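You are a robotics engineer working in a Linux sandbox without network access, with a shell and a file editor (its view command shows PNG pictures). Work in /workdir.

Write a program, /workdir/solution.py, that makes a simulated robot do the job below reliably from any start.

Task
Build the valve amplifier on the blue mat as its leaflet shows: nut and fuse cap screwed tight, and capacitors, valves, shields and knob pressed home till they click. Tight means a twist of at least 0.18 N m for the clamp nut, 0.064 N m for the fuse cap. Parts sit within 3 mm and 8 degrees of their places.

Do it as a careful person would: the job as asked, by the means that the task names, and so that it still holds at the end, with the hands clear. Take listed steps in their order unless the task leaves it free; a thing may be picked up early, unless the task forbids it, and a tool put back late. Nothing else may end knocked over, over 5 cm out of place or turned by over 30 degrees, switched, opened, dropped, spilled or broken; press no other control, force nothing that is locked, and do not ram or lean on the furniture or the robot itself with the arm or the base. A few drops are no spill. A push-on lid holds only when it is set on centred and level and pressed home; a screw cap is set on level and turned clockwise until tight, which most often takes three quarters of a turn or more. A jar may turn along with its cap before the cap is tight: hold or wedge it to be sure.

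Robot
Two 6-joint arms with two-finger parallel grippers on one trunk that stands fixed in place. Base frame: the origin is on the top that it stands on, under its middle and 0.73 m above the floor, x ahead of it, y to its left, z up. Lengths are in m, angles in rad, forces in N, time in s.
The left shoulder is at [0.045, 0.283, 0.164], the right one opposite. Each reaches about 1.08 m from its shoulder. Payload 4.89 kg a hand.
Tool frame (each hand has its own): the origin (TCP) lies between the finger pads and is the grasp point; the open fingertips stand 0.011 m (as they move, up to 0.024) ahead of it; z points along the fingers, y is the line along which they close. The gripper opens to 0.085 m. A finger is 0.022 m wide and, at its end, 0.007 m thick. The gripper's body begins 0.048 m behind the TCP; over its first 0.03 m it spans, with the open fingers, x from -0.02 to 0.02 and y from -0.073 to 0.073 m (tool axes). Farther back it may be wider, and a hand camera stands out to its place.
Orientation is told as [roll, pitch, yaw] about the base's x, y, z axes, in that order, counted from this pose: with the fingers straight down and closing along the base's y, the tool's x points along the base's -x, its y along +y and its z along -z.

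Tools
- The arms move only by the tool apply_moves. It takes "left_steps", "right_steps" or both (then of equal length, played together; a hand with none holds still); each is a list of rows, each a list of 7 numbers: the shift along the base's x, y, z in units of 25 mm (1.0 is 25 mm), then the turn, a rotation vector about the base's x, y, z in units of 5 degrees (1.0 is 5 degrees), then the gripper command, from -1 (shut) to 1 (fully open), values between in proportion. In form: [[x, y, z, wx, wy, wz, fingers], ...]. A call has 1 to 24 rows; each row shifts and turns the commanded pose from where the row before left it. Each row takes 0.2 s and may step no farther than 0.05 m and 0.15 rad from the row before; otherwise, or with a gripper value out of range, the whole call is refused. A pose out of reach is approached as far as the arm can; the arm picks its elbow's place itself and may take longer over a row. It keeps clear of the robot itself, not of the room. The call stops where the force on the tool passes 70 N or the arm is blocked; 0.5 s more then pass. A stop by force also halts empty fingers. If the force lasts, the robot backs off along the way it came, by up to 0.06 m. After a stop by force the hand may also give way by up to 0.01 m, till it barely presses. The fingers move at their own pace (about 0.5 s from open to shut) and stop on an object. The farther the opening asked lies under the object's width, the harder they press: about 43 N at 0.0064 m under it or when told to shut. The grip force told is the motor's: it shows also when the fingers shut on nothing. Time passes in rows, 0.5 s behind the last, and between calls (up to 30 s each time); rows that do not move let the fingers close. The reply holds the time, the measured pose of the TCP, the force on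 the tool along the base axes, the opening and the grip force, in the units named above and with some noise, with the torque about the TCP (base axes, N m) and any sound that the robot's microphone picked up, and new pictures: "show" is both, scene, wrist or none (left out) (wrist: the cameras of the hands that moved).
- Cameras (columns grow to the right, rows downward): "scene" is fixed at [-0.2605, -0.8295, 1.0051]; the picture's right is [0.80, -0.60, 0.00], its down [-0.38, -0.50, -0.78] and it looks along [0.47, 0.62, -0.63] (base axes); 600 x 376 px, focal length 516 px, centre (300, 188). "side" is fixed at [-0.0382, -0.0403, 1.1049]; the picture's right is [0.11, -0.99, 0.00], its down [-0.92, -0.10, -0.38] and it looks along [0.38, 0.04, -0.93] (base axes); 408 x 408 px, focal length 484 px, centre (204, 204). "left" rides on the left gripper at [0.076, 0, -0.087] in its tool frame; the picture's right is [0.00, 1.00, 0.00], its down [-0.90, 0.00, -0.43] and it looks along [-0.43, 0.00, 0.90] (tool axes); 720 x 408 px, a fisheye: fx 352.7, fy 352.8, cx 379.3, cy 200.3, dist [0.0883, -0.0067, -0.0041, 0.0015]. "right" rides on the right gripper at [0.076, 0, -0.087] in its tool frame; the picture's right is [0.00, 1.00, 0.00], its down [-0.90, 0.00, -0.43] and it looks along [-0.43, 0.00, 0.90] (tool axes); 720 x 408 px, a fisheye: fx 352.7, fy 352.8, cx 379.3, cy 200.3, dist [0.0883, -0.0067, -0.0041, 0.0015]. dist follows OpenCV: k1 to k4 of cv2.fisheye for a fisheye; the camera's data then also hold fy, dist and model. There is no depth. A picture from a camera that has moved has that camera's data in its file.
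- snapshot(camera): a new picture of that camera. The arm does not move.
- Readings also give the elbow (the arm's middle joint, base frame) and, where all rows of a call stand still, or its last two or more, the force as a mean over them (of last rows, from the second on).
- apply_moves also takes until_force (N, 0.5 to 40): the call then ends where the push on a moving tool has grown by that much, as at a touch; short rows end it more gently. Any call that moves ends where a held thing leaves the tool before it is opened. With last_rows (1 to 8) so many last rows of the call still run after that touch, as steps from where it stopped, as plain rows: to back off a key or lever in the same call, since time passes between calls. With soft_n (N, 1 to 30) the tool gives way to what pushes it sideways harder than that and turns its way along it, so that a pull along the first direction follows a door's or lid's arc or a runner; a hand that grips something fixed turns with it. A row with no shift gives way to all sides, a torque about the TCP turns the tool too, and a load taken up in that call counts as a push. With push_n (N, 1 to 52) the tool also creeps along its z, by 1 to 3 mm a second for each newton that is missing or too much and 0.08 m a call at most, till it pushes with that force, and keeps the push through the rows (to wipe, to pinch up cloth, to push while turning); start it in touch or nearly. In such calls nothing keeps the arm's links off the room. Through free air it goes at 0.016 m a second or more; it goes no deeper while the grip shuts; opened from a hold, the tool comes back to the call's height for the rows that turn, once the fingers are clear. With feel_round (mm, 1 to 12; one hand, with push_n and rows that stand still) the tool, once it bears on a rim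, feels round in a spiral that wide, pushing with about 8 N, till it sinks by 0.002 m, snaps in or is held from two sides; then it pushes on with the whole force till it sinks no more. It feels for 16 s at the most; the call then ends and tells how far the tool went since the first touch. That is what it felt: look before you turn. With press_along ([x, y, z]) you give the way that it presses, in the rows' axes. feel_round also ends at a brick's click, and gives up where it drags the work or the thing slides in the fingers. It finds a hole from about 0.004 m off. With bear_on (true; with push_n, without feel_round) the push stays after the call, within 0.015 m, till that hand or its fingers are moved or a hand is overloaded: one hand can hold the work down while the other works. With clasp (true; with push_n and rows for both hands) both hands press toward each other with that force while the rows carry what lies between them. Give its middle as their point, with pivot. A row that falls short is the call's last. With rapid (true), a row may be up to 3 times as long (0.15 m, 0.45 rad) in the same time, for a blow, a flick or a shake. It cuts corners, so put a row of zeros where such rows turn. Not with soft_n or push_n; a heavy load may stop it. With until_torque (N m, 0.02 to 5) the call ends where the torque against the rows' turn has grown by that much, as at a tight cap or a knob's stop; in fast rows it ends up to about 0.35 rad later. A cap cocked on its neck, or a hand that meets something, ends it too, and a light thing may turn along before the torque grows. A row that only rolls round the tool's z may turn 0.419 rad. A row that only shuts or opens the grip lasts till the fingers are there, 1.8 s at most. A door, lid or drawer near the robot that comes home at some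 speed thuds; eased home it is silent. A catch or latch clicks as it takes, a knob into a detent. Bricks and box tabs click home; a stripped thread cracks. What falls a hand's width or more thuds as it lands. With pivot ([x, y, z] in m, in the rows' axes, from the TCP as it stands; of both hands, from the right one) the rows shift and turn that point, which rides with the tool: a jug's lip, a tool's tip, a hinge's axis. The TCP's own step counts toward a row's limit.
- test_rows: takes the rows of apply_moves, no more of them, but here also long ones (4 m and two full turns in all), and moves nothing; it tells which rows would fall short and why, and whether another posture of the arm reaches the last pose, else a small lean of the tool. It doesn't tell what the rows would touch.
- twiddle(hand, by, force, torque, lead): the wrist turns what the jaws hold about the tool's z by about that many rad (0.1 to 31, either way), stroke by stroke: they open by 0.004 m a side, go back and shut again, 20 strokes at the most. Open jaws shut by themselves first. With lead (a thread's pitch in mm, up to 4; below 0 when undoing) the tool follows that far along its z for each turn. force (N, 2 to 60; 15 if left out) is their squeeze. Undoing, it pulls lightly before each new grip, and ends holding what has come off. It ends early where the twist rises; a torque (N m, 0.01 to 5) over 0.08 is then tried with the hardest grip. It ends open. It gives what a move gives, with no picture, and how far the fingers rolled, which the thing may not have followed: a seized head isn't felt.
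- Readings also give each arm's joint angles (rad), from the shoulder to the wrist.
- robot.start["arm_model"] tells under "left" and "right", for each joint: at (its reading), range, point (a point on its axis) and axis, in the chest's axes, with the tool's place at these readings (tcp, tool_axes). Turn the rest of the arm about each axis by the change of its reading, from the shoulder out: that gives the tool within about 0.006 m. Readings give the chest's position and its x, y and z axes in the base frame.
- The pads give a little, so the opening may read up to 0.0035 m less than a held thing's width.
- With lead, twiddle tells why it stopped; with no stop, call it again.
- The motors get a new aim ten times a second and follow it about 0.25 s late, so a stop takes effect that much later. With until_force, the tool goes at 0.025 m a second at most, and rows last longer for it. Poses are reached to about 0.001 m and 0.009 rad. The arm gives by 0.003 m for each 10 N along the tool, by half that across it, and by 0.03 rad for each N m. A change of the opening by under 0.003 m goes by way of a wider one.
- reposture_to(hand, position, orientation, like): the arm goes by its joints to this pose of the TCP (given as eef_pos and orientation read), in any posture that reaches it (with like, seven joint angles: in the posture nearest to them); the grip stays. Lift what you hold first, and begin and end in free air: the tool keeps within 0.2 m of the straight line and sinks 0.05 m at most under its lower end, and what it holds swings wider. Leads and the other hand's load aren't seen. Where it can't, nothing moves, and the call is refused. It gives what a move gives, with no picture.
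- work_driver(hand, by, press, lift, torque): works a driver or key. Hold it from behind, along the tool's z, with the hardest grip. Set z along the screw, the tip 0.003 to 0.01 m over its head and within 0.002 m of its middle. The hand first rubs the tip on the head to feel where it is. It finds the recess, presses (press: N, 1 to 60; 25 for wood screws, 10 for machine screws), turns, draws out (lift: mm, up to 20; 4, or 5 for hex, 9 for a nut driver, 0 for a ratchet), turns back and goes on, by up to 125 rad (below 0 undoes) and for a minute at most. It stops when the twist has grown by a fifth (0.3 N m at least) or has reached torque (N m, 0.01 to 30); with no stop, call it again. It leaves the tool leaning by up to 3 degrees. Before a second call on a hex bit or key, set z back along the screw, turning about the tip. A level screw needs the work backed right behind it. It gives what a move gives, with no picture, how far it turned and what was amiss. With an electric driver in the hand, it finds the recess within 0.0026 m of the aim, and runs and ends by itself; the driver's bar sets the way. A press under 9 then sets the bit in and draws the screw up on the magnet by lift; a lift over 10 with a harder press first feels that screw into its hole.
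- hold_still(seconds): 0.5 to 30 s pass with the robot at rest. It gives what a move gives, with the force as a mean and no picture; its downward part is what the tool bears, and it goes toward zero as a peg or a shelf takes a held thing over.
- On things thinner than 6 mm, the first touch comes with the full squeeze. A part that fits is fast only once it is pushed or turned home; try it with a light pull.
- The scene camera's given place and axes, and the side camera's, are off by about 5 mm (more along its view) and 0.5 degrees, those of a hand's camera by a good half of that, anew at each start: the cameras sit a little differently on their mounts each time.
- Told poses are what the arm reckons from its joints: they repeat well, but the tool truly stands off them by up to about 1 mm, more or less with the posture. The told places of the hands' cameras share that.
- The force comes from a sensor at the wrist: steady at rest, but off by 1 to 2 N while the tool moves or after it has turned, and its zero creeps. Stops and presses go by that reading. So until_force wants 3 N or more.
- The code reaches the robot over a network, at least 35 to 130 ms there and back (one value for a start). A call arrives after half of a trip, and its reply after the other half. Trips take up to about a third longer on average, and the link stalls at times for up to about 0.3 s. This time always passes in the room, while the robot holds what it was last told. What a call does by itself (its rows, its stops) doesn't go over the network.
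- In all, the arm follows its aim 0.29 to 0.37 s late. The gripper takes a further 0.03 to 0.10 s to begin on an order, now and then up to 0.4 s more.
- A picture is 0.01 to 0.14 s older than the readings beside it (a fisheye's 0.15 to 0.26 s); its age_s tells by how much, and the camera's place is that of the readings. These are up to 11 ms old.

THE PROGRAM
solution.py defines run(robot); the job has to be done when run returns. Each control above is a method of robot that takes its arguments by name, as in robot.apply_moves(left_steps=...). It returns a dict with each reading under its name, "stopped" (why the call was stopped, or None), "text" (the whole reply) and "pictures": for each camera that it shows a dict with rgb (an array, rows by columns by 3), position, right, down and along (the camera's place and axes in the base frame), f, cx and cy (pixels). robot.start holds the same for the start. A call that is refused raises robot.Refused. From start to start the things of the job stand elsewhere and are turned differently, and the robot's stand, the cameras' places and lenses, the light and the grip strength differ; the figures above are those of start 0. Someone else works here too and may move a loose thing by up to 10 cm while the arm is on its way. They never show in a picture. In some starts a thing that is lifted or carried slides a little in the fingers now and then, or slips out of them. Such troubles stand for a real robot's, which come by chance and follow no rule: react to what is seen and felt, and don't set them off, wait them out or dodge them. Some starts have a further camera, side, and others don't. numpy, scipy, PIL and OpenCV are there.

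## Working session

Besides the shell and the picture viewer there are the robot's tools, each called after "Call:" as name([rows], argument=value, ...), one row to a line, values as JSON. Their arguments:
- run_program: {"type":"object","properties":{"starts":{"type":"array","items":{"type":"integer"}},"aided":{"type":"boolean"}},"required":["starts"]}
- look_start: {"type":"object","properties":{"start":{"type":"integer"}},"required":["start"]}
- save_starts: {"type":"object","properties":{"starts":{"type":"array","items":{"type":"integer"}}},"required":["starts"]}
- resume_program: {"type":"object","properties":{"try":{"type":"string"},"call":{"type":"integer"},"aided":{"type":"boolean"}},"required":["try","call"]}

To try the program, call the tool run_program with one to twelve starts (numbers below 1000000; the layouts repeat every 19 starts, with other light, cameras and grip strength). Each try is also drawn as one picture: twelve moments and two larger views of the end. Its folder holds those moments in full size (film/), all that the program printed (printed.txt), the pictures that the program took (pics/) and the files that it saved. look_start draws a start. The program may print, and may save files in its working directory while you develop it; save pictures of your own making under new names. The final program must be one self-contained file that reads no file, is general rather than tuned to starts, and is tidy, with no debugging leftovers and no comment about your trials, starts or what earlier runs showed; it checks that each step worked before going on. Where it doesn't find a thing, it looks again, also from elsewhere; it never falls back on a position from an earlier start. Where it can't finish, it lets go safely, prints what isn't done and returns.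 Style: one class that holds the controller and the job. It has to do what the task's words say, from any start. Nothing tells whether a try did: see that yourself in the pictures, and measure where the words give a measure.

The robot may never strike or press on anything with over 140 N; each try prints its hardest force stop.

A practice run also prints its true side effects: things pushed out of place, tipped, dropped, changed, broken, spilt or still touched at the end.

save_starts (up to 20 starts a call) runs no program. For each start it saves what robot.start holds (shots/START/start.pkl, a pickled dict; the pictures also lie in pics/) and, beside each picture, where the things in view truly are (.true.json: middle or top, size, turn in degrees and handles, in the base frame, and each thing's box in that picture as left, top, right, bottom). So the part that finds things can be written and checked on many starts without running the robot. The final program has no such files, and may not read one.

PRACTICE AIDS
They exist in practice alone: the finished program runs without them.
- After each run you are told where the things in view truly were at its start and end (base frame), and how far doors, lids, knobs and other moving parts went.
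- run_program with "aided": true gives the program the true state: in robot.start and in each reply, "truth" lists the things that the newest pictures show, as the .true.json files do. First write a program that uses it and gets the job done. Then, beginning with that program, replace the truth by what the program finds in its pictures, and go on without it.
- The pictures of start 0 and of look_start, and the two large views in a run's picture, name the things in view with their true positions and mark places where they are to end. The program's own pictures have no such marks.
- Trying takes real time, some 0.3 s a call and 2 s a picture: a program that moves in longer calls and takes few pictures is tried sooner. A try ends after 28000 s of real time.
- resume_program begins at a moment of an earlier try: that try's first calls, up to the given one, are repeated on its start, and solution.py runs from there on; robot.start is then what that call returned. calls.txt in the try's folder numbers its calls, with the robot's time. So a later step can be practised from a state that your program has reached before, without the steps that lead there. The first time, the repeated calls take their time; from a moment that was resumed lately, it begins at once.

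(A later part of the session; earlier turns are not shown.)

View /workdir/pics/a.png

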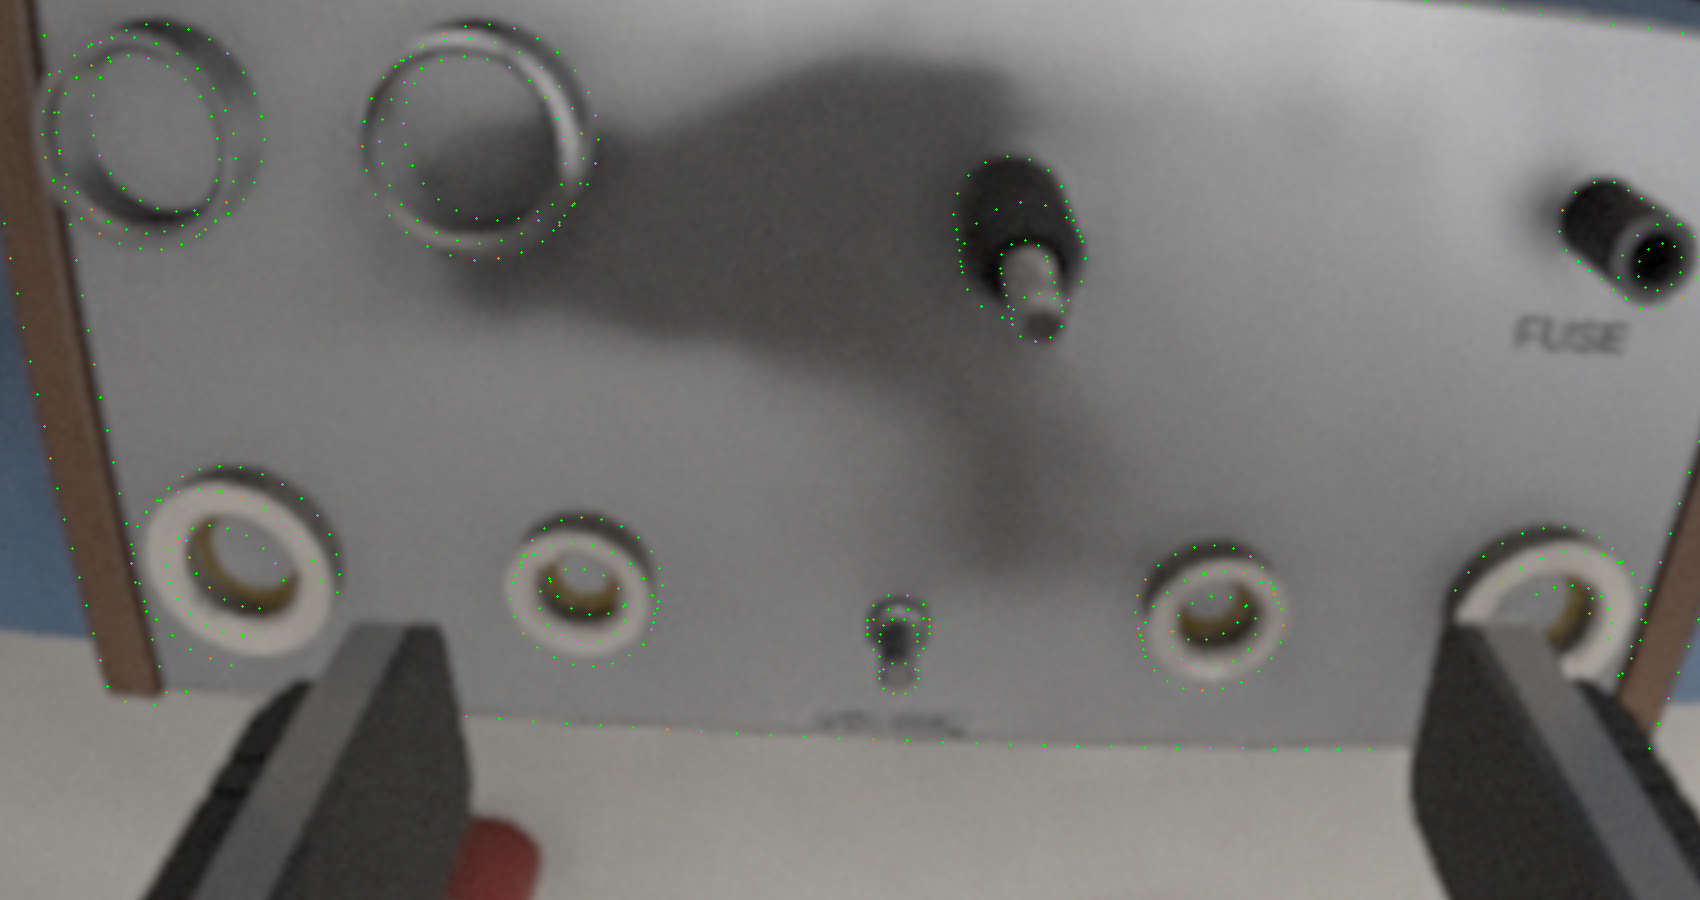

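```bash
cd /workdir && ls && ls dev dev/src && wc -l dev/src/*
```

```text
dev
pics
runs
shots
solution.py
start0
truths.py
dev:
ba.pkl
ba.py
base0.py
build.sh
cal.pkl
cam.py
collect.py
core.py
data.py
e1.py
e2.py
e3.py
e4.py
mont.py
refine.py
src
t1.py
t2.py
v3.py

dev/src:
00_head.py
05_models.py
10_geom.py
20_vision.py
30_class.py
40_find.py
   33 dev/src/00_head.py
   53 dev/src/05_models.py
  130 dev/src/10_geom.py
  220 dev/src/20_vision.py
  249 dev/src/30_class.py
  114 dev/src/40_find.py
  799 total
```

```bash
cd /workdir && cat dev/src/00_head.py dev/src/05_models.py dev/src/10_geom.py
```

```text
"""Builds the valve amplifier on the blue mat, in the order of its leaflet.

Lengths are in metres and angles in radians unless a table says otherwise.
A pose is [x, y, z, roll, pitch, yaw] of a tool, as the robot tells it.
"""
import itertools
from types import SimpleNamespace as Record

import cv2
import numpy as np
from scipy import ndimage
from scipy.optimize import least_squares
from scipy.spatial.transform import Rotation

MM = 0.001
UP = np.array([0.0, 0.0, 1.0])
HANDS = ("right", "left")
OTHER = {"right": "left", "left": "right"}
INWARD = {"right": 1.0, "left": -1.0}
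FULL_OPENING = 0.085
CAMERA_PLACE = np.array([0.076, 0.0, -0.087])
CAMERA_ALONG = np.array([-0.43, 0.0, 0.903])
MAST_FOOT = (np.zeros(3), UP, 0.049, 0.09)
MAST_PLATE = (np.array([-0.012, 0.0, 0.097]), np.eye(3), np.array([0.092, 0.025, 0.01]))
MAST_POLE = (np.array([0.0, 0.0, 0.1]), np.array([-0.2, 0.0, 0.9]), 0.02)

# The bench, measured from the middle of the blue mat.
MAT_HALF = np.array([0.16, 0.275])
MAT_TOP = 0.002
LEFT_WALL, FAR_WALL, NEAR_EDGE = 0.585, 0.37, -0.42
LEAFLET_FOOT, LEAFLET_SLOPE, LEAFLET_TOP = 0.155, 0.47, 0.27
LOOSE_TOP = 0.085

# Paints: mean and spread of log(red / green), log(green / blue) and log(lightness / the bench's).
PAINTS = {
    "mat": ((-0.36, -0.34, -0.3), (0.16, 0.12, 0.7)),
    "wood": ((0.3, 0.2, -0.45), (0.11, 0.13, 0.6)),
    "copper": ((0.6, 0.75, -0.7), (0.2, 0.4, 0.7)),
    "orange": ((0.55, 0.65, -0.2), (0.15, 0.25, 0.45)),
    "red": ((0.8, -0.02, -0.6), (0.3, 0.15, 0.6)),
    "brass": ((0.08, 0.65, -0.6), (0.16, 0.3, 0.9)),
    "cream": ((0.04, 0.2, 0.0), (0.08, 0.11, 0.45)),
    "brown": ((0.25, 0.05, -0.9), (0.16, 0.16, 0.5)),
    "black": ((0.0, -0.03, -1.3), (0.13, 0.13, 0.55)),
    "grey": ((0.0, -0.05, -0.5), (0.11, 0.11, 0.6)),
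    "steel": ((0.0, -0.05, -0.1), (0.11, 0.11, 1.0)),
}

# Round things as stacks of tubes: outer radius, inner radius, from, to (all in mm), paint.
# Glass hides nothing; an inner radius below zero makes a dome.
SHAPES = {
    "transformer": [(28, 9, 3, 24, "copper"), (25, 10, 24, 28, "copper")],
    "dish": [(23, 21, 0, 9, "steel"), (21, 3.4, 0, 2, "steel")],
    "nut": [(7, 3, 0, 8, "black"), (13.5, 3, 8, 20, "black")],
    "fuse": [(3.1, 0, 0, 6, "steel"), (3, 0, 6, 26, "glass"), (3.1, 0, 26, 32, "steel")],
    "fuse cap": [(10.5, 7, 0, 12, "orange"), (10.5, 0, 12, 25, "orange")],
    "capacitor": [(12.5, 0, 0, 30, "red"), (12.5, 0, 30, 33, "steel"), (12.5, 10, 33, 42, "red"),
                  (10, 0, 33, 42, "steel")],
    "small valve": [(10.5, 0, 6, 9, "black"), (10.2, 0, 9, 42, "glass"), (9, 0, 14, 15, "steel"),
                    (5.5, 0, 15, 36, "grey"), (10.2, -1, 42, 51, "steel")],
    "shield": [(14, 12, 0, 44, "brass")],
    "large valve": [(14.5, 0, 6, 22, "brown"), (14, 0, 22, 63, "glass"), (12.5, 0, 27, 28, "steel"),
                    (8, 0, 28, 58, "grey"), (14, -1, 63, 74, "steel")],
    "knob": [(14, 3.2, 0, 12, "cream"), (14, 0, 12, 17, "cream")],
    "post": [(8, 0, 0, 22, "black"), (3, 0, 22, 41, "steel")],
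    "fuse holder": [(6.5, 3.5, 0, 20, "black")],
    "clip": [(15.5, 13, 0, 10, "steel")],
    "small socket": [(11.5, 7, 0, 8, "cream")],
    "large socket": [(17, 10.5, 0, 8, "cream")],
    "shaft": [(5, 0, 0, 4, "steel"), (3, 0, 4, 16, "steel")],
}

# The chassis in its own frame, whose origin lies under its middle.
CHASSIS_HALF = np.array([0.142, 0.067])
PLATE_HALF = np.array([0.130, 0.065])
PLATE_TOP, CHEEK_TOP = 0.044, 0.046
FIXTURES = [("post", 12, 30), ("fuse holder", 102, 35), ("clip", -112, 38), ("clip", -62, 38),
            ("small socket", -50, -35), ("small socket", 50, -35),
            ("large socket", -110, -35), ("large socket", 110, -35), ("shaft", 0, -40)]

# Likely errors of place and turn before a fit.
CAMERA_LEEWAY = np.array([0.002, 0.002, 0.003, 0.004, 0.004, 0.004, 0.5, 0.5, 0.001, 0.001])
SWAY_LEEWAY = np.array([0.0005, 0.0005, 0.0005, 0.002, 0.002, 0.002])
FLAT_LEEWAY = np.array([0.01, 0.01, 1e-5, 1e-5, 1e-5, 0.05])
CHASSIS_LEEWAY = np.array([0.01, 0.01, 0.0002, 0.003, 0.003, 0.05])


def unit(v):
    return v / (np.linalg.norm(v, axis=-1, keepdims=True) + 1e-12)


def wrap(angle):
    return (angle + np.pi) % (2 * np.pi) - np.pi


def heading(angle):
    """The level unit vector at this angle."""
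    return np.stack([np.cos(angle), np.sin(angle), np.zeros_like(angle)], -1)


def yawed(angle):
    return Rotation.from_rotvec(angle * UP).as_matrix()


def tool_axes(pose):
    """The tool's axes as the columns of a matrix, for one pose or a list of them."""
    return Rotation.from_euler("xyz", np.asarray(pose)[..., 3:]).as_matrix() * [-1.0, 1.0, -1.0]


def pose_with(point, place, yaw, pitch=0.0):
    """The pose that brings a point of the tool frame to a place in the base frame."""
    pose = np.array([0.0, 0.0, 0.0, 0.0, pitch, yaw])
    pose[:3] = place - tool_axes(pose) @ point
    return pose


def shifted(pose, by):
    return np.concatenate([pose[:3] + by, pose[3:]])


def between(start, goal, step=0.04, turn=0.14):
    """Poses in even steps from start to goal, both included."""
    way = goal - start
    count = max(np.linalg.norm(way[:3]) / step, (np.hypot(way[4], way[5]) + abs(way[3])) / turn, 1)
    return np.linspace(start, goal, int(np.ceil(count)) + 1)


def fingertip(opening):
    """How far the fingertips stand ahead of the TCP: they swing on an arc."""
    return np.sqrt(0.0571 ** 2 - (opening / 2 - 0.0049) ** 2) - 0.0328


def hand_spheres(opening):
    """The hand as spheres [x, y, z, radius] in the tool frame."""
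    half, tip = opening / 2 / MM, fingertip(opening) / MM
    knuckle, crank = np.array([half + 22, tip - 50]), np.array([57, -58 - 0.5 * half])
    spheres = [(0, 0, -64, 18), (55, 0, -112, 11), (-42, 0, -92, 17), (-42, 0, -108, 17),
               (0, 0, -122, 42), (0, 0, -160, 42)]
    for side in (-1, 1):
        for x, back in itertools.product((-11, -4, 4, 11), (0, 7, 17, 27, 37)):
            spheres += [(x, side * (half + out), tip - back, 0) for out in (0, 13 if back else 7)]
        for x in (-7, 7):
            spheres.append((x, side * (half + 11), tip - 48, 11))
            spheres += [(x, side * y, z, 12) for y, z in np.linspace(knuckle, crank, 4)]
        spheres += [(0, side * 24, -76, 19), (84, side * 8, -96, 19)]
    return np.array(spheres) * MM


def box_gap(points, middle, axes, half):
    """Signed distance of points from a box."""
    q = np.abs((points - middle) @ axes) - half
    return np.linalg.norm(np.maximum(q, 0), axis=-1) + np.minimum(q.max(-1), 0)


def cylinder_gap(points, foot, axis, radius, length):
    """Signed distance of points from a cylinder with flat ends."""
    d = points - foot
    along = d @ axis
    out = np.sqrt(np.maximum((d * d).sum(-1) - along ** 2, 0)) - radius
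    beyond = np.abs(along - length / 2) - length / 2
    return np.hypot(np.maximum(out, 0), np.maximum(beyond, 0)) + np.minimum(np.maximum(out, beyond), 0)


def capsule_gap(points, a, b, radius):
    """Signed distance of points from a capsule; a and b broadcast against the points."""
    way, d = b - a, points - a
    share = np.clip((d * way).sum(-1) / (way * way).sum(-1), 0, 1)
    return np.linalg.norm(d - share[..., None] * way, axis=-1) - radius


def mast_gap(points):
    """Distance from the mast between the arms: its foot, its plate and its pole."""
    return np.minimum.reduce([cylinder_gap(points, *MAST_FOOT), box_gap(points, *MAST_PLATE),
                              capsule_gap(points, *MAST_POLE)])


def slab(thing, half, height):
    """The box (middle, axes, half size) of a flat thing that stands on its foot."""
    return thing.foot + height / 2 * thing.axes[:, 2], thing.axes, np.append(half, height / 2)


def lens_radius(angle, k):
    a2 = angle * angle
    return angle * (1 + a2 * (k[0] + a2 * (k[1] + a2 * (k[2] + a2 * k[3]))))


def project(view, points):
    """Pixels of points of the base frame in a hand camera's picture."""
    q = (points - view.place) @ view.axes
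    off = np.hypot(q[..., 0], q[..., 1]) + 1e-9
    scale = lens_radius(np.minimum(np.arctan2(off, q[..., 2]), 1.5), view.dist) / off
    return q[..., :2] * scale[..., None] * view.focal + view.centre


def rays(view, pixels):
    """Unit directions in the base frame along which these pixels look."""
    m = (pixels - view.centre) / view.focal
    angles = np.linspace(0, 1.5, 300)
    angle = np.interp(np.linalg.norm(m, axis=-1), lens_radius(angles, view.dist), angles)[..., None]
    return np.concatenate([unit(m) * np.sin(angle), np.cos(angle)], -1) @ view.axes.T


def sample(image, pixels):
    """Interpolated values of an image at an array of pixels; zero outside it."""
    flat = pixels.reshape(-1, 2).astype(np.float32)
    width = min(max(len(flat), 1), 2048)
    grid = np.zeros((len(flat) // width + 1, width, 2), np.float32)
    grid.reshape(-1, 2)[:len(flat)] = flat
    values = cv2.remap(image, grid, None, cv2.INTER_LINEAR)
    return values.reshape((-1,) + image.shape[2:])[:len(flat)].reshape(pixels.shape[:-1] + image.shape[2:])


def level_grid(low, high, cell, z):
    x, y = np.meshgrid(np.arange(low[0], high[0], cell), np.arange(low[1], high[1], cell), indexing="ij")
    return np.stack([x, y, np.full_like(x, z)], -1)
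```

```bash
cd /workdir && cat dev/src/20_vision.py dev/src/30_class.py
```

```text
def round_kind(name):
    """A round thing's size, and the points by which it is known in a picture.

    Points are [toward the camera, sideways, along the axis]. For each slant of
    the line of sight, a table tells which of them the thing itself hides.
    """
    tubes = SHAPES[name]

    def paint_at(points):
        out, z = np.hypot(points[..., 0], points[..., 1]), points[..., 2]
        found = np.full(z.shape, -1)
        for outer, inner, low, high, paint in tubes:
            bulge = np.sqrt(np.clip(1 - ((z - low) / (high - low)) ** 2, 0, 1)) if inner < 0 else 1
            if paint != "glass":
                found[(out < outer * bulge) & (out >= inner) & (z >= low) & (z < high)] = list(PAINTS).index(paint)
        return found

    def seen(points):
        slants = np.linspace(0, np.pi, 37)
        sight = np.stack([np.sin(slants), 0 * slants, np.cos(slants)], -1)
        line = np.arange(0.8, 60, 0.8)[:, None, None, None] * sight[:, None] + np.array(points)
        return (paint_at(line) >= 0).sum(0) < 1

    edges, spots, domes = [], [], []
    rings = {(r, z) for outer, inner, low, high, paint in tubes if inner >= 0 and paint != "glass"
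             for r in (outer, inner) for z in (low, high) if r > 0}
    for r, z in sorted(rings):
        a, b, c, d = paint_at(np.array([[r + dr, 0, z + dz] for dr in (-0.2, 0.2) for dz in (-0.2, 0.2)]))
        if (a, b) != (c, d) and (a, c) != (b, d):
            count = 2 * int(np.clip(r, 5, 14))
            for out in heading((np.arange(count) + 0.5) * 2 * np.pi / count):
                edges.append((r * out + z * UP, np.cross(UP, out) * 2 * np.pi * r / count))
    for outer, inner, low, high, paint in tubes:
        if inner < 0:
            domes.append((outer * MM, low * MM, (high - low) * MM))
            spots.append((0, 0, high - 0.2))
            continue
        count = int(np.ceil((high - low) / 4.5))
        for z in low + (np.arange(count) + 0.5) * (high - low) / count:
            faint = 0.4 if paint == "glass" else 1.0
            edges += [((0, side * outer, z), faint * (high - low) / count * UP) for side in (-1, 1)]
        if paint != "glass":
            count = round((high - low) / 9)
            spots += [(outer - 0.2) * heading(angle) + (low + (k + 0.5) * (high - low) / count) * UP
                      for k in range(count) for angle in (-0.7, 0.0, 0.7)]
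            if outer - inner > 3:
                spots += [(outer + inner) / 2 * heading(k * np.pi / 2) + z * UP
                          for k in range(4) for z in (low + 0.2, high - 0.2)]
    points, tangents = np.array(edges, float).swapaxes(0, 1)
    spots = np.array(spots)
    paints = np.array(list(PAINTS.values()))[paint_at(spots)]
    return Record(name=name, radius=max(t[0] for t in tubes) * MM, height=max(t[3] for t in tubes) * MM,
                  points=points * MM, tangents=tangents * MM, points_seen=seen(points), domes=domes,
                  spots=spots * MM, spots_seen=seen(spots), paint=(paints[:, 0], paints[:, 1]))


KINDS = {name: round_kind(name) for name in SHAPES}


def facing(kind, feet, axes, camera):
    """Frames (as rows) of round things, turned toward the camera, and the slant of its line of sight."""
    sight = unit(camera - feet - kind.height / 2 * axes)
    sideways = unit(np.cross(axes, sight + 1e-7))
    slant = np.arccos(np.clip((sight * axes).sum(-1), -1, 1))
    return np.stack([np.cross(sideways, axes), sideways, axes], -2), slant


def slant_row(slant):
    return np.rint(slant * 36 / np.pi).astype(int)


def round_outline(kind, feet, axes, camera):
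    """Edge points and their tangents, for a list of poses. Tangents of hidden points are zero."""
    frames, slant = facing(kind, feet, axes, camera)
    points = np.broadcast_to(kind.points, (len(feet),) + kind.points.shape)
    tangents = kind.tangents * kind.points_seen[slant_row(slant)][..., None]
    for radius, low, rise in kind.domes:
        angle = np.linspace(-1.4, 1.4, 9)[:, None]
        far = unit(np.stack([-np.cos(slant) / rise, 0 * slant, np.sin(slant) / radius], -1))[:, None]
        sideways, scale = np.array([0.0, 1.0, 0.0]), np.array([radius, radius, rise])
        points = np.concatenate([points, (np.cos(angle) * far + np.sin(angle) * sideways) * scale + low * UP], 1)
        tangents = np.concatenate([tangents, (np.cos(angle) * sideways - np.sin(angle) * far) * scale * 0.35], 1)
    return feet[:, None] + points @ frames, tangents @ frames


def rectangle_outline(low, high, z, step=0.006):
    """Edge points and tangents of a level rectangle."""
    corners = np.array([[*low, z], [high[0], low[1], z], [*high, z], [low[0], high[1], z], [*low, z]])
    knots = np.concatenate([np.linspace(a, b, int(np.linalg.norm(b - a) / step) + 1, endpoint=False)
                            for a, b in zip(corners, corners[1:])] + [corners[:1]])
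    return (knots[1:] + knots[:-1]) / 2, np.diff(knots, axis=0)


def fixture_foot(chassis, fixture):
    return chassis.foot + chassis.axes @ [fixture[1] * MM, fixture[2] * MM, PLATE_TOP]


def outline(thing, camera):
    """Edge points and tangents of a round part, or of a flat thing with its fixtures."""
    if hasattr(thing, "kind"):
        points, tangents = round_outline(thing.kind, thing.foot[None], thing.axis[None], camera)
        return points[0], tangents[0]
    pieces = [(thing.foot + points @ thing.axes.T, tangents @ thing.axes.T) for points, tangents in thing.edges]
    pieces += [outline(Record(kind=KINDS[f[0]], foot=fixture_foot(thing, f), axis=thing.axes[:, 2]), camera)
               for f in thing.fixtures]
    return tuple(np.concatenate(column) for column in zip(*pieces))


def moved(thing, shift, turn=np.eye(3)):
    """A copy of a thing, turned about its foot and shifted."""
    copy = Record(**vars(thing))
    copy.foot = thing.foot + shift
    if hasattr(thing, "kind"):
        copy.axis = turn @ thing.axis
    else:
        copy.axes = turn @ thing.axes
    return copy


def box_range(origin, ways, middle, axes, half):
    """How far rays run before they meet a box."""
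    start, way = (origin - middle) @ axes, ways @ axes + 1e-9
    entry = ((-np.sign(way) * half - start) / way).max(-1)
    leave = ((np.sign(way) * half - start) / way).min(-1)
    return np.where((entry < leave) & (entry > 0), entry, 9.0)


def capsule_range(origin, ways, a, b, radius):
    """About how far rays run before they meet a capsule."""
    line, offset = b - a, a - origin
    slope, ahead = ways @ line, ways @ offset
    share = np.clip((slope * ahead - offset @ line) / (line @ line - slope ** 2 + 1e-9), 0, 1)
    along = ahead + share * slope
    miss = ((offset + share[..., None] * line) ** 2).sum(-1) - along ** 2
    return np.where((miss < radius ** 2) & (along > 0), along - np.sqrt(np.abs(radius ** 2 - miss)), 9.0)


def develop(view):
    """Adds to a view its colours, its gradients and how strongly and which way its edges run."""
    smooth = cv2.GaussianBlur(view.rgb.astype(np.float32), None, 0.9)
    red, green, blue = np.moveaxis(np.log(smooth + 6), -1, 0)
    view.tint = np.stack([red - green, green - blue, np.log(smooth.mean(-1) + 6)], -1)
    channels = smooth @ np.float32([[0.33, 0.35, 0.2], [0.34, -0.35, 0.2], [0.33, 0.0, -0.4]])
    dx, dy = (cv2.Scharr(channels, -1, *order) / 32 for order in ((1, 0), (0, 1)))
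    strength = np.sqrt((dx * dx + dy * dy).sum(-1))
    noise = np.percentile(strength, 35) + 0.004 * np.median(smooth)
    view.dx, view.dy = dx / noise, dy / noise
    twice = np.stack([(dx * dx - dy * dy).sum(-1), 2 * (dx * dy).sum(-1)], -1)
    view.sharp = twice / (strength ** 2 + (2.5 * noise) ** 2)[..., None]
    view.broad = cv2.GaussianBlur(view.sharp, None, float(np.clip(0.5 / view.place[2], 1.0, 3.0)))


def likeness(tints, paint):
    mean, spread = paint
    return 1 / (1 + 0.12 * (((tints - mean) / spread) ** 2).sum(-1)) ** 3


def in_sight(view, points):
    """Pixels of points, and whether the picture shows them."""
    pixels = project(view, points)
    inside = ((pixels > 3) & (pixels < np.array(view.rgb.shape[1::-1]) - 4)).all(-1)
    return pixels, inside & (np.linalg.norm(points - view.place, axis=-1) < sample(view.depth, pixels / 4) + 0.004)


def traced(view, points, tangents):
    """An outline in a picture: its pixels, its normals, and the length in sight that each point stands for."""
    pixels, shown = in_sight(view, points)
    run = (project(view, points + 0.1 * tangents) - pixels) * 10
    return pixels, unit(run)[..., ::-1] * [1, -1], np.linalg.norm(run, axis=-1) * shown


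def edge_support(field, pixels, normals):
    """From -1 to 1, how well the picture's edges run along an outline at each of its points."""
    values, (nx, ny) = sample(field, pixels), np.moveaxis(normals, -1, 0)
    return values[..., 0] * (nx * nx - ny * ny) + values[..., 1] * 2 * nx * ny


def edge_offsets(view, thing, reach):
    """Finds the picture's edges near a thing's outline, within about this many metres.

    Gives the outline's points, how many pixels each lies off its edge, how that changes
    as the point moves, and how much the match is worth.
    """
    points, tangents = outline(thing, view.place)
    pixels, normals, length = traced(view, points, tangents)
    points, pixels, normals, length = (a[length > 0.5] for a in (points, pixels, normals, length))
    slopes = np.stack([((project(view, points + 1e-4 * e) - pixels) * normals).sum(1) for e in np.eye(3)], 1) * 1e4
    span = np.maximum(reach * np.linalg.norm(slopes, axis=1), 2.0)[:, None]
    steps = np.linspace(-1.3, 1.3, 27) * span
    line = pixels[:, None] + steps[..., None] * normals[:, None]
    band = line + np.array([-2, 0, 2])[:, None, None, None] * (normals[:, None, ::-1] * [1, -1])
    across = sample(view.dx, band) * normals[:, :1, None] + sample(view.dy, band) * normals[:, 1:, None]
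    response = np.linalg.norm(across.mean(0), axis=-1)
    before, at, after = response[:, :-2], response[:, 1:-1], response[:, 2:]
    merit = ((at > before) & (at >= after)) * at ** 2 / (at ** 2 + 9) * np.exp(-(steps[:, 1:-1] / span) ** 2)
    best = np.arange(len(points)), (merit * np.sqrt(at)).argmax(1)
    fine = (after - before)[best] / (2 * (2 * at - before - after)[best] + 1e-6)
    offsets = steps[:, 1:-1][best] + np.clip(fine, -1, 1) * 0.1 * span[:, 0]
    return Record(points=points, pixels=pixels, normals=normals, offsets=offsets, slopes=slopes,
                  worth=merit[best] * np.minimum(length / 6, 1), span=span[:, 0])


def camera_slopes(view, match):
    """How matched points shift along their normals with each of the camera's errors."""
    from_centre = match.pixels - view.centre
    zoom = (from_centre * match.normals).sum(1)
    return np.column_stack([-match.slopes @ view.axes, -np.cross(match.points - view.place, match.slopes) @ view.axes,
                            match.normals, zoom, zoom * ((from_centre / view.focal) ** 2).sum(1)])


def outline_score(views, thing):
    """From 0 to 1, how much of a thing's outline the pictures bear out."""
    total = weight = 0.0
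    for view in views:
        pixels, normals, length = traced(view, *outline(thing, view.place))
        total += (edge_support(view.sharp, pixels, normals) * length).sum()
        weight += length.sum()
    return total / (weight + 30)


class AmplifierBuilder:
    """The controller of both arms, and the job."""

    def __init__(self, robot):
        self.robot = robot
        self.reading = dict(robot.start)
        self.asked = {hand: FULL_OPENING for hand in HANDS}
        self.parked = {hand: None for hand in HANDS}
        self.mount = {hand: np.zeros(len(CAMERA_LEEWAY)) for hand in HANDS}
        self.white = {hand: np.zeros(3) for hand in HANDS}
        self.views = []
        self.sounds = []
        self.parts = []
        self.mat = self.chassis = self.rack = self.held = None

    # ------------------------------------------------------------------ the arms and the room

    def pose(self, hand):
        return np.array([*self.reading[hand + "_eef_pos"], *self.reading[hand + "_orientation"]])

    def opening(self, hand):
        return self.reading[hand + "_gripper_width"]

    def arm_base(self, hand):
        return np.add(self.robot.start["arm_model"][hand]["point"][0], self.robot.start["chest position"])

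    def posture(self, hand, poses):
        """The arm's links as capsules, its wrist's roll, and whether its joints allow each pose."""
        model = self.robot.start["arm_model"][hand]
        upper, fore, shoulder_out, wrist_out, wrist_link, tool_length = 0.425, 0.392, 0.138, 0.127, 0.1, 0.242
        base, axes = self.arm_base(hand), tool_axes(poses)
        along = axes[:, :, 2]
        wrist = poses[:, :3] - tool_length * along
        d = wrist - base
        distance = np.maximum(np.hypot(d[:, 0], d[:, 1]), wrist_out)
        azimuth = np.arctan2(d[:, 1], d[:, 0]) - INWARD[hand] * np.arcsin(wrist_out / distance)
        out, across = heading(azimuth), heading(azimuth + np.pi / 2)
        inward = INWARD[hand] * across
        link = unit(np.cross(along, across))
        end = wrist - wrist_link * link - wrist_out * inward
        reach, rise = ((end - base) * out).sum(1), end[:, 2] - base[2]
        bend = np.arccos(np.clip((reach ** 2 + rise ** 2 - upper ** 2 - fore ** 2) / (2 * upper * fore), -1, 1))
        lean = np.arctan2(reach, rise) - np.arctan2(fore * np.sin(bend), upper + fore * np.cos(bend))
        roll = np.arctan2(-(axes[:, :, 1] * link).sum(1), -(axes[:, :, 0] * link).sum(1))
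        allowed = (distance > wrist_out + 0.04) & (bend > 0.4) & (np.abs((along * across).sum(1)) < 0.93)
        for angle, joint in ((lean, 1), (bend, 3), (roll, 6)):
            allowed &= (angle > model["range"][joint][0] + 0.08) & (angle < model["range"][joint][1] - 0.08)
        elbow = base + upper * (np.sin(lean)[:, None] * out + np.cos(lean)[:, None] * UP)
        hub = np.broadcast_to(base, elbow.shape)
        links = [(hub - 0.16 * UP, hub + 0.02 * UP, 0.07),
                 (hub, hub + 0.158 * inward, 0.063),
                 (hub + shoulder_out * inward, elbow + shoulder_out * inward, 0.053),
                 (elbow + 0.02 * inward, elbow + 0.15 * inward, 0.062),
                 (elbow, end, 0.045),
                 (end - 0.015 * inward, end + wrist_out * inward, 0.043),
                 (wrist - 0.12 * link, wrist, 0.043),
                 (wrist - 0.02 * along, wrist + 0.06 * along, 0.043)]
        return Record(links=links, roll=roll, allowed=allowed)

    def room_gap(self, points):
        """Distance from the walls and from the leaflets that lean behind the mats."""
        if self.mat is None:
            return np.ones(points.shape[:-1])
        x, y, z = np.moveaxis((points - self.mat.foot) @ self.mat.axes, -1, 0)
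        leaflet = np.maximum((LEAFLET_FOOT + LEAFLET_SLOPE * z - x) / np.hypot(1, LEAFLET_SLOPE), z - LEAFLET_TOP)
        return np.minimum.reduce([LEFT_WALL - y, FAR_WALL - x, leaflet])

    def body_clearance(self, hand, poses, spheres, idle_pose=None):
        """For each pose, the least gap of arm and hand from the room and from the robot itself."""
        poses = np.atleast_2d(poses)
        posture = self.posture(hand, poses)
        points = [poses[:, None, :3] + np.einsum("nij,kj->nki", tool_axes(poses), spheres[:, :3])]
        radii = [spheres[:, 3]]
        for a, b, radius in posture.links[:1:-1]:
            count = int(np.linalg.norm(b[0] - a[0]) / 0.05) + 2
            points.append(np.linspace(a, b, count, axis=1))
            radii.append(np.full(count, radius))
        near_hand = sum(len(r) for r in radii[:3])
        points, radii = np.concatenate(points, 1), np.concatenate(radii)
        idle_pose = self.pose(OTHER[hand]) if idle_pose is None else idle_pose
        gaps = [self.room_gap(points), mast_gap(points)]
        gaps += [capsule_gap(points, *link) for link in self.posture(OTHER[hand], idle_pose[None]).links]
        gaps.append(capsule_gap(points, idle_pose[:3] - 0.04 * tool_axes(idle_pose)[:, 2],
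                                idle_pose[:3] - 0.11 * tool_axes(idle_pose)[:, 2], 0.1))
        gap = np.minimum.reduce(gaps)
        for a, b, radius in posture.links[:5]:
            own = capsule_gap(points[:, :near_hand], a[:, None], b[:, None], radius)
            gap[:, :near_hand] = np.minimum(gap[:, :near_hand], own)
        gap[:, len(spheres):] = np.minimum(gap[:, len(spheres):], points[:, len(spheres):, 2] - LOOSE_TOP)
        return np.where(posture.allowed, (gap - radii).min(1), -1.0)

    def things_gap(self, points, but=None):
        """Distance from the chassis, the rack and every known part but one."""
        gap = np.ones(points.shape[:-1])
        for part in self.parts:
            if part is not but and part.foot is not None:
                gap = np.minimum(gap, cylinder_gap(points, part.foot, part.axis, part.kind.radius, part.kind.height))
        return gap

    def hand_clearance(self, poses, spheres, but=None, floor=-1.0):
        """For each pose, the least gap of the hand from the things on the bench and from a floor."""
        poses = np.atleast_2d(poses)
        points = poses[:, None, :3] + np.einsum("nij,kj->nki", tool_axes(poses), spheres[:, :3])
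        return (np.minimum(self.things_gap(points, but), points[..., 2] - floor) - spheres[:, 3]).min(1)

    def loaded_spheres(self, hand):
        """The hand as it is now, with what it holds."""
        return hand_spheres(self.opening(hand))

    # ------------------------------------------------------------------ moving

    def note(self, reply):
        """Keeps a reply's readings and sounds; tells why the call was stopped, if it was."""
        self.reading.update(reply)
        self.sounds += [str(value) for name, value in reply.items() if "sound" in name or "heard" in name]
        return reply["stopped"]

    def rows(self, hand, poses):
        """The rows that lead through these poses, the first of which is where the hand stands."""
        turns = Rotation.from_euler("xyz", poses[:, 3:])
        grip = np.full(len(poses) - 1, np.clip(2 * self.asked[hand] / FULL_OPENING - 1, -1, 1))
        return np.column_stack([np.diff(poses[:, :3], axis=0) / 0.025,
                                (turns[1:] * turns[:-1].inv()).as_rotvec(degrees=True) / 5, grip]).tolist()

    def follow(self, hand, poses, **options):
        rows = self.rows(hand, poses)
        self.parked[hand] = None
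        for first in range(0, len(rows), 24):
            stopped = self.note(self.robot.apply_moves(**{hand + "_steps": rows[first:first + 24]}, **options))
            if stopped:
                return stopped
        return None

    def glide(self, hand, goal, step=0.03, **options):
        """Moves in a straight line; tells why it was stopped, if it was."""
        start = self.pose(hand)
        goal = np.append(goal[:5], start[5] + wrap(goal[5] - start[5]))
        return self.follow(hand, between(start, goal, step), **options)

    def route(self, hand, goal):
        """A clear way to a pose, above all loose things; None if there is none."""
        start, spheres = self.pose(hand), self.loaded_spheres(hand)
        hubs = [None] + [(x, -INWARD[hand] * y) for x, y in ((0.33, 0.1), (0.3, -0.05), (0.42, 0.27))]
        for hub, height, turns in itertools.product(hubs, (None, 0.0, 0.22, 0.3, 0.4), (0, 1, -1)):
            turn = wrap(goal[5] - start[5]) + 2 * np.pi * turns
            if abs(turn) > 2 * np.pi + 1:
                continue
            end = np.append(goal[:5], start[5] + turn)
            stops = [start, end]
            if height is not None:
                top = max(height, start[2], end[2])
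                stops[1:1] = [shifted(pose, (top - pose[2]) * UP) for pose in stops]
            if hub is not None:
                half = len(stops) // 2
                level = (stops[half - 1][2] + stops[half][2]) / 2
                stops[half:half] = [np.array([*hub, level, *pose[3:]]) for pose in (start, end)]
            legs = [between(a, b) for a, b in zip(stops, stops[1:]) if np.abs(b - a).max() > 1e-6]
            poses = np.concatenate(legs or [between(start, end)])
            posture = self.posture(hand, poses)
            if not posture.allowed[1:].all() or np.abs(np.diff(posture.roll)).max() > 1:
                continue
            fine = np.concatenate([poses[:1], (poses[1:] + poses[:-1]) / 2, poses[1:]])
            gaps = (self.body_clearance(hand, fine, spheres), self.hand_clearance(fine, spheres, floor=LOOSE_TOP))
            if all(gap.min() > min(0.02, gap[0] - 0.002, gap[-1] - 0.002) for gap in gaps):
                return poses
        return None

    def travel(self, hand, goal):
        """Goes to a pose by a clear way; tells whether it got there."""
        poses = self.route(hand, goal)
        if poses is None or self.follow(hand, poses):
            return False
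        return np.linalg.norm(self.pose(hand)[:3] - goal[:3]) < 0.01

    def park_pose(self, hand, swing):
        """High over the bench, the upper arm upright and swung inward by this angle."""
        azimuth = INWARD[hand] * swing
        across = azimuth + INWARD[hand] * np.pi / 2
        place = self.arm_base(hand) + 0.38 * heading(azimuth) + 0.127 * heading(across) + 0.48 * UP
        return np.array([*place, 0.0, 0.0, across])

    def park(self, hand, swing=0.0):
        if self.parked[hand] != swing and self.travel(hand, self.park_pose(hand, swing)):
            self.parked[hand] = swing
        return self.parked[hand] == swing

    # ------------------------------------------------------------------ looking

    def snap(self, hand):
        """A new picture of a hand's camera."""
        picture = self.robot.snapshot(camera=hand)["pictures"][hand]
        view = Record(hand=hand, pose=self.pose(hand), opening=self.opening(hand), rgb=picture["rgb"],
                      idle_pose=self.pose(OTHER[hand]),
                      told_place=np.array(picture["position"]),
                      told_axes=np.column_stack([picture["right"], picture["down"], picture["along"]]),
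                      told_focal=np.array([picture["f"], picture["fy"]]), told_dist=np.array(picture["dist"]),
                      told_centre=np.array([picture["cx"], picture["cy"]]))
        self.prepare(view)
        return view

    def prepare(self, view):
        view.sway = np.zeros(6)
        self.aim(view)
        develop(view)
        self.shade(view)

    def aim(self, view):
        """Corrects a view's camera by what is known of how it sits on its mount."""
        mount = self.mount[view.hand]
        view.place = view.told_place + view.told_axes @ (mount[:3] + view.sway[:3])
        view.axes = view.told_axes @ Rotation.from_rotvec(mount[3:6] + view.sway[3:]).as_matrix()
        view.centre = view.told_centre + mount[6:8]
        view.focal = view.told_focal * (1 + mount[8])
        view.dist = view.told_dist + [mount[9], 0, 0, 0]

    def shade(self, view):
        """Works out how far a view's camera sees before the robot or the chassis is in the way."""
        rows, columns = view.rgb.shape[:2]
        ways = rays(view, np.stack(np.meshgrid(np.arange(0, columns + 1, 4), np.arange(0, rows + 1, 4)), -1))
        axes, half, tip = tool_axes(view.pose), view.opening / 2, fingertip(view.opening)
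        boxes = [MAST_PLATE]
        for side in (-1, 1):
            boxes += [(view.pose[:3] + axes @ [0, side * (half + 0.006), tip - 0.02], axes, [0.011, 0.006, 0.02]),
                      (view.pose[:3] + axes @ [0, side * (half + 0.018), tip - 0.07], axes, [0.02, 0.02, 0.035])]
        if self.chassis is not None:
            boxes.append(slab(self.chassis, CHASSIS_HALF - 0.002, PLATE_TOP - 0.002))
        capsules = [MAST_POLE, (0.01 * UP, 0.05 * UP, 0.048)]
        for hand, pose in ((view.hand, view.pose), (OTHER[view.hand], view.idle_pose)):
            capsules += [(a[0], b[0], radius) for a, b, radius in self.posture(hand, pose[None]).links[:3]]
        ranges = [box_range(view.place, ways, *box) for box in boxes]
        ranges += [capsule_range(view.place, ways, *capsule) for capsule in capsules]
        view.depth = cv2.erode(np.minimum.reduce(ranges).astype(np.float32), np.ones((2, 2)))

    def look_at(self, hand, target, yaw, distance, leeway=0.8):
        """A picture of a place from about this direction; None if the hand cannot get there."""
        options = itertools.product(np.linspace(-leeway, leeway, 9), (0.0, -0.25, -0.5, 0.2), (1.0, 1.2, 1.45))
        options = sorted(options, key=lambda o: abs(o[0]) + 1.5 * abs(o[1]) + 3 * o[2])
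        poses = np.array([pose_with(CAMERA_PLACE + distance * farther * CAMERA_ALONG, target, yaw + turn, pitch)
                          for turn, pitch, farther in options])
        spheres = hand_spheres(FULL_OPENING)
        clear = self.body_clearance(hand, poses, spheres) > 0.02
        clear &= self.hand_clearance(poses, spheres, floor=LOOSE_TOP - 0.01) > 0.012
        self.asked[hand] = FULL_OPENING
        for pose in poses[clear][:4]:
            if self.travel(hand, pose):
                return self.snap(hand)
        return None
```

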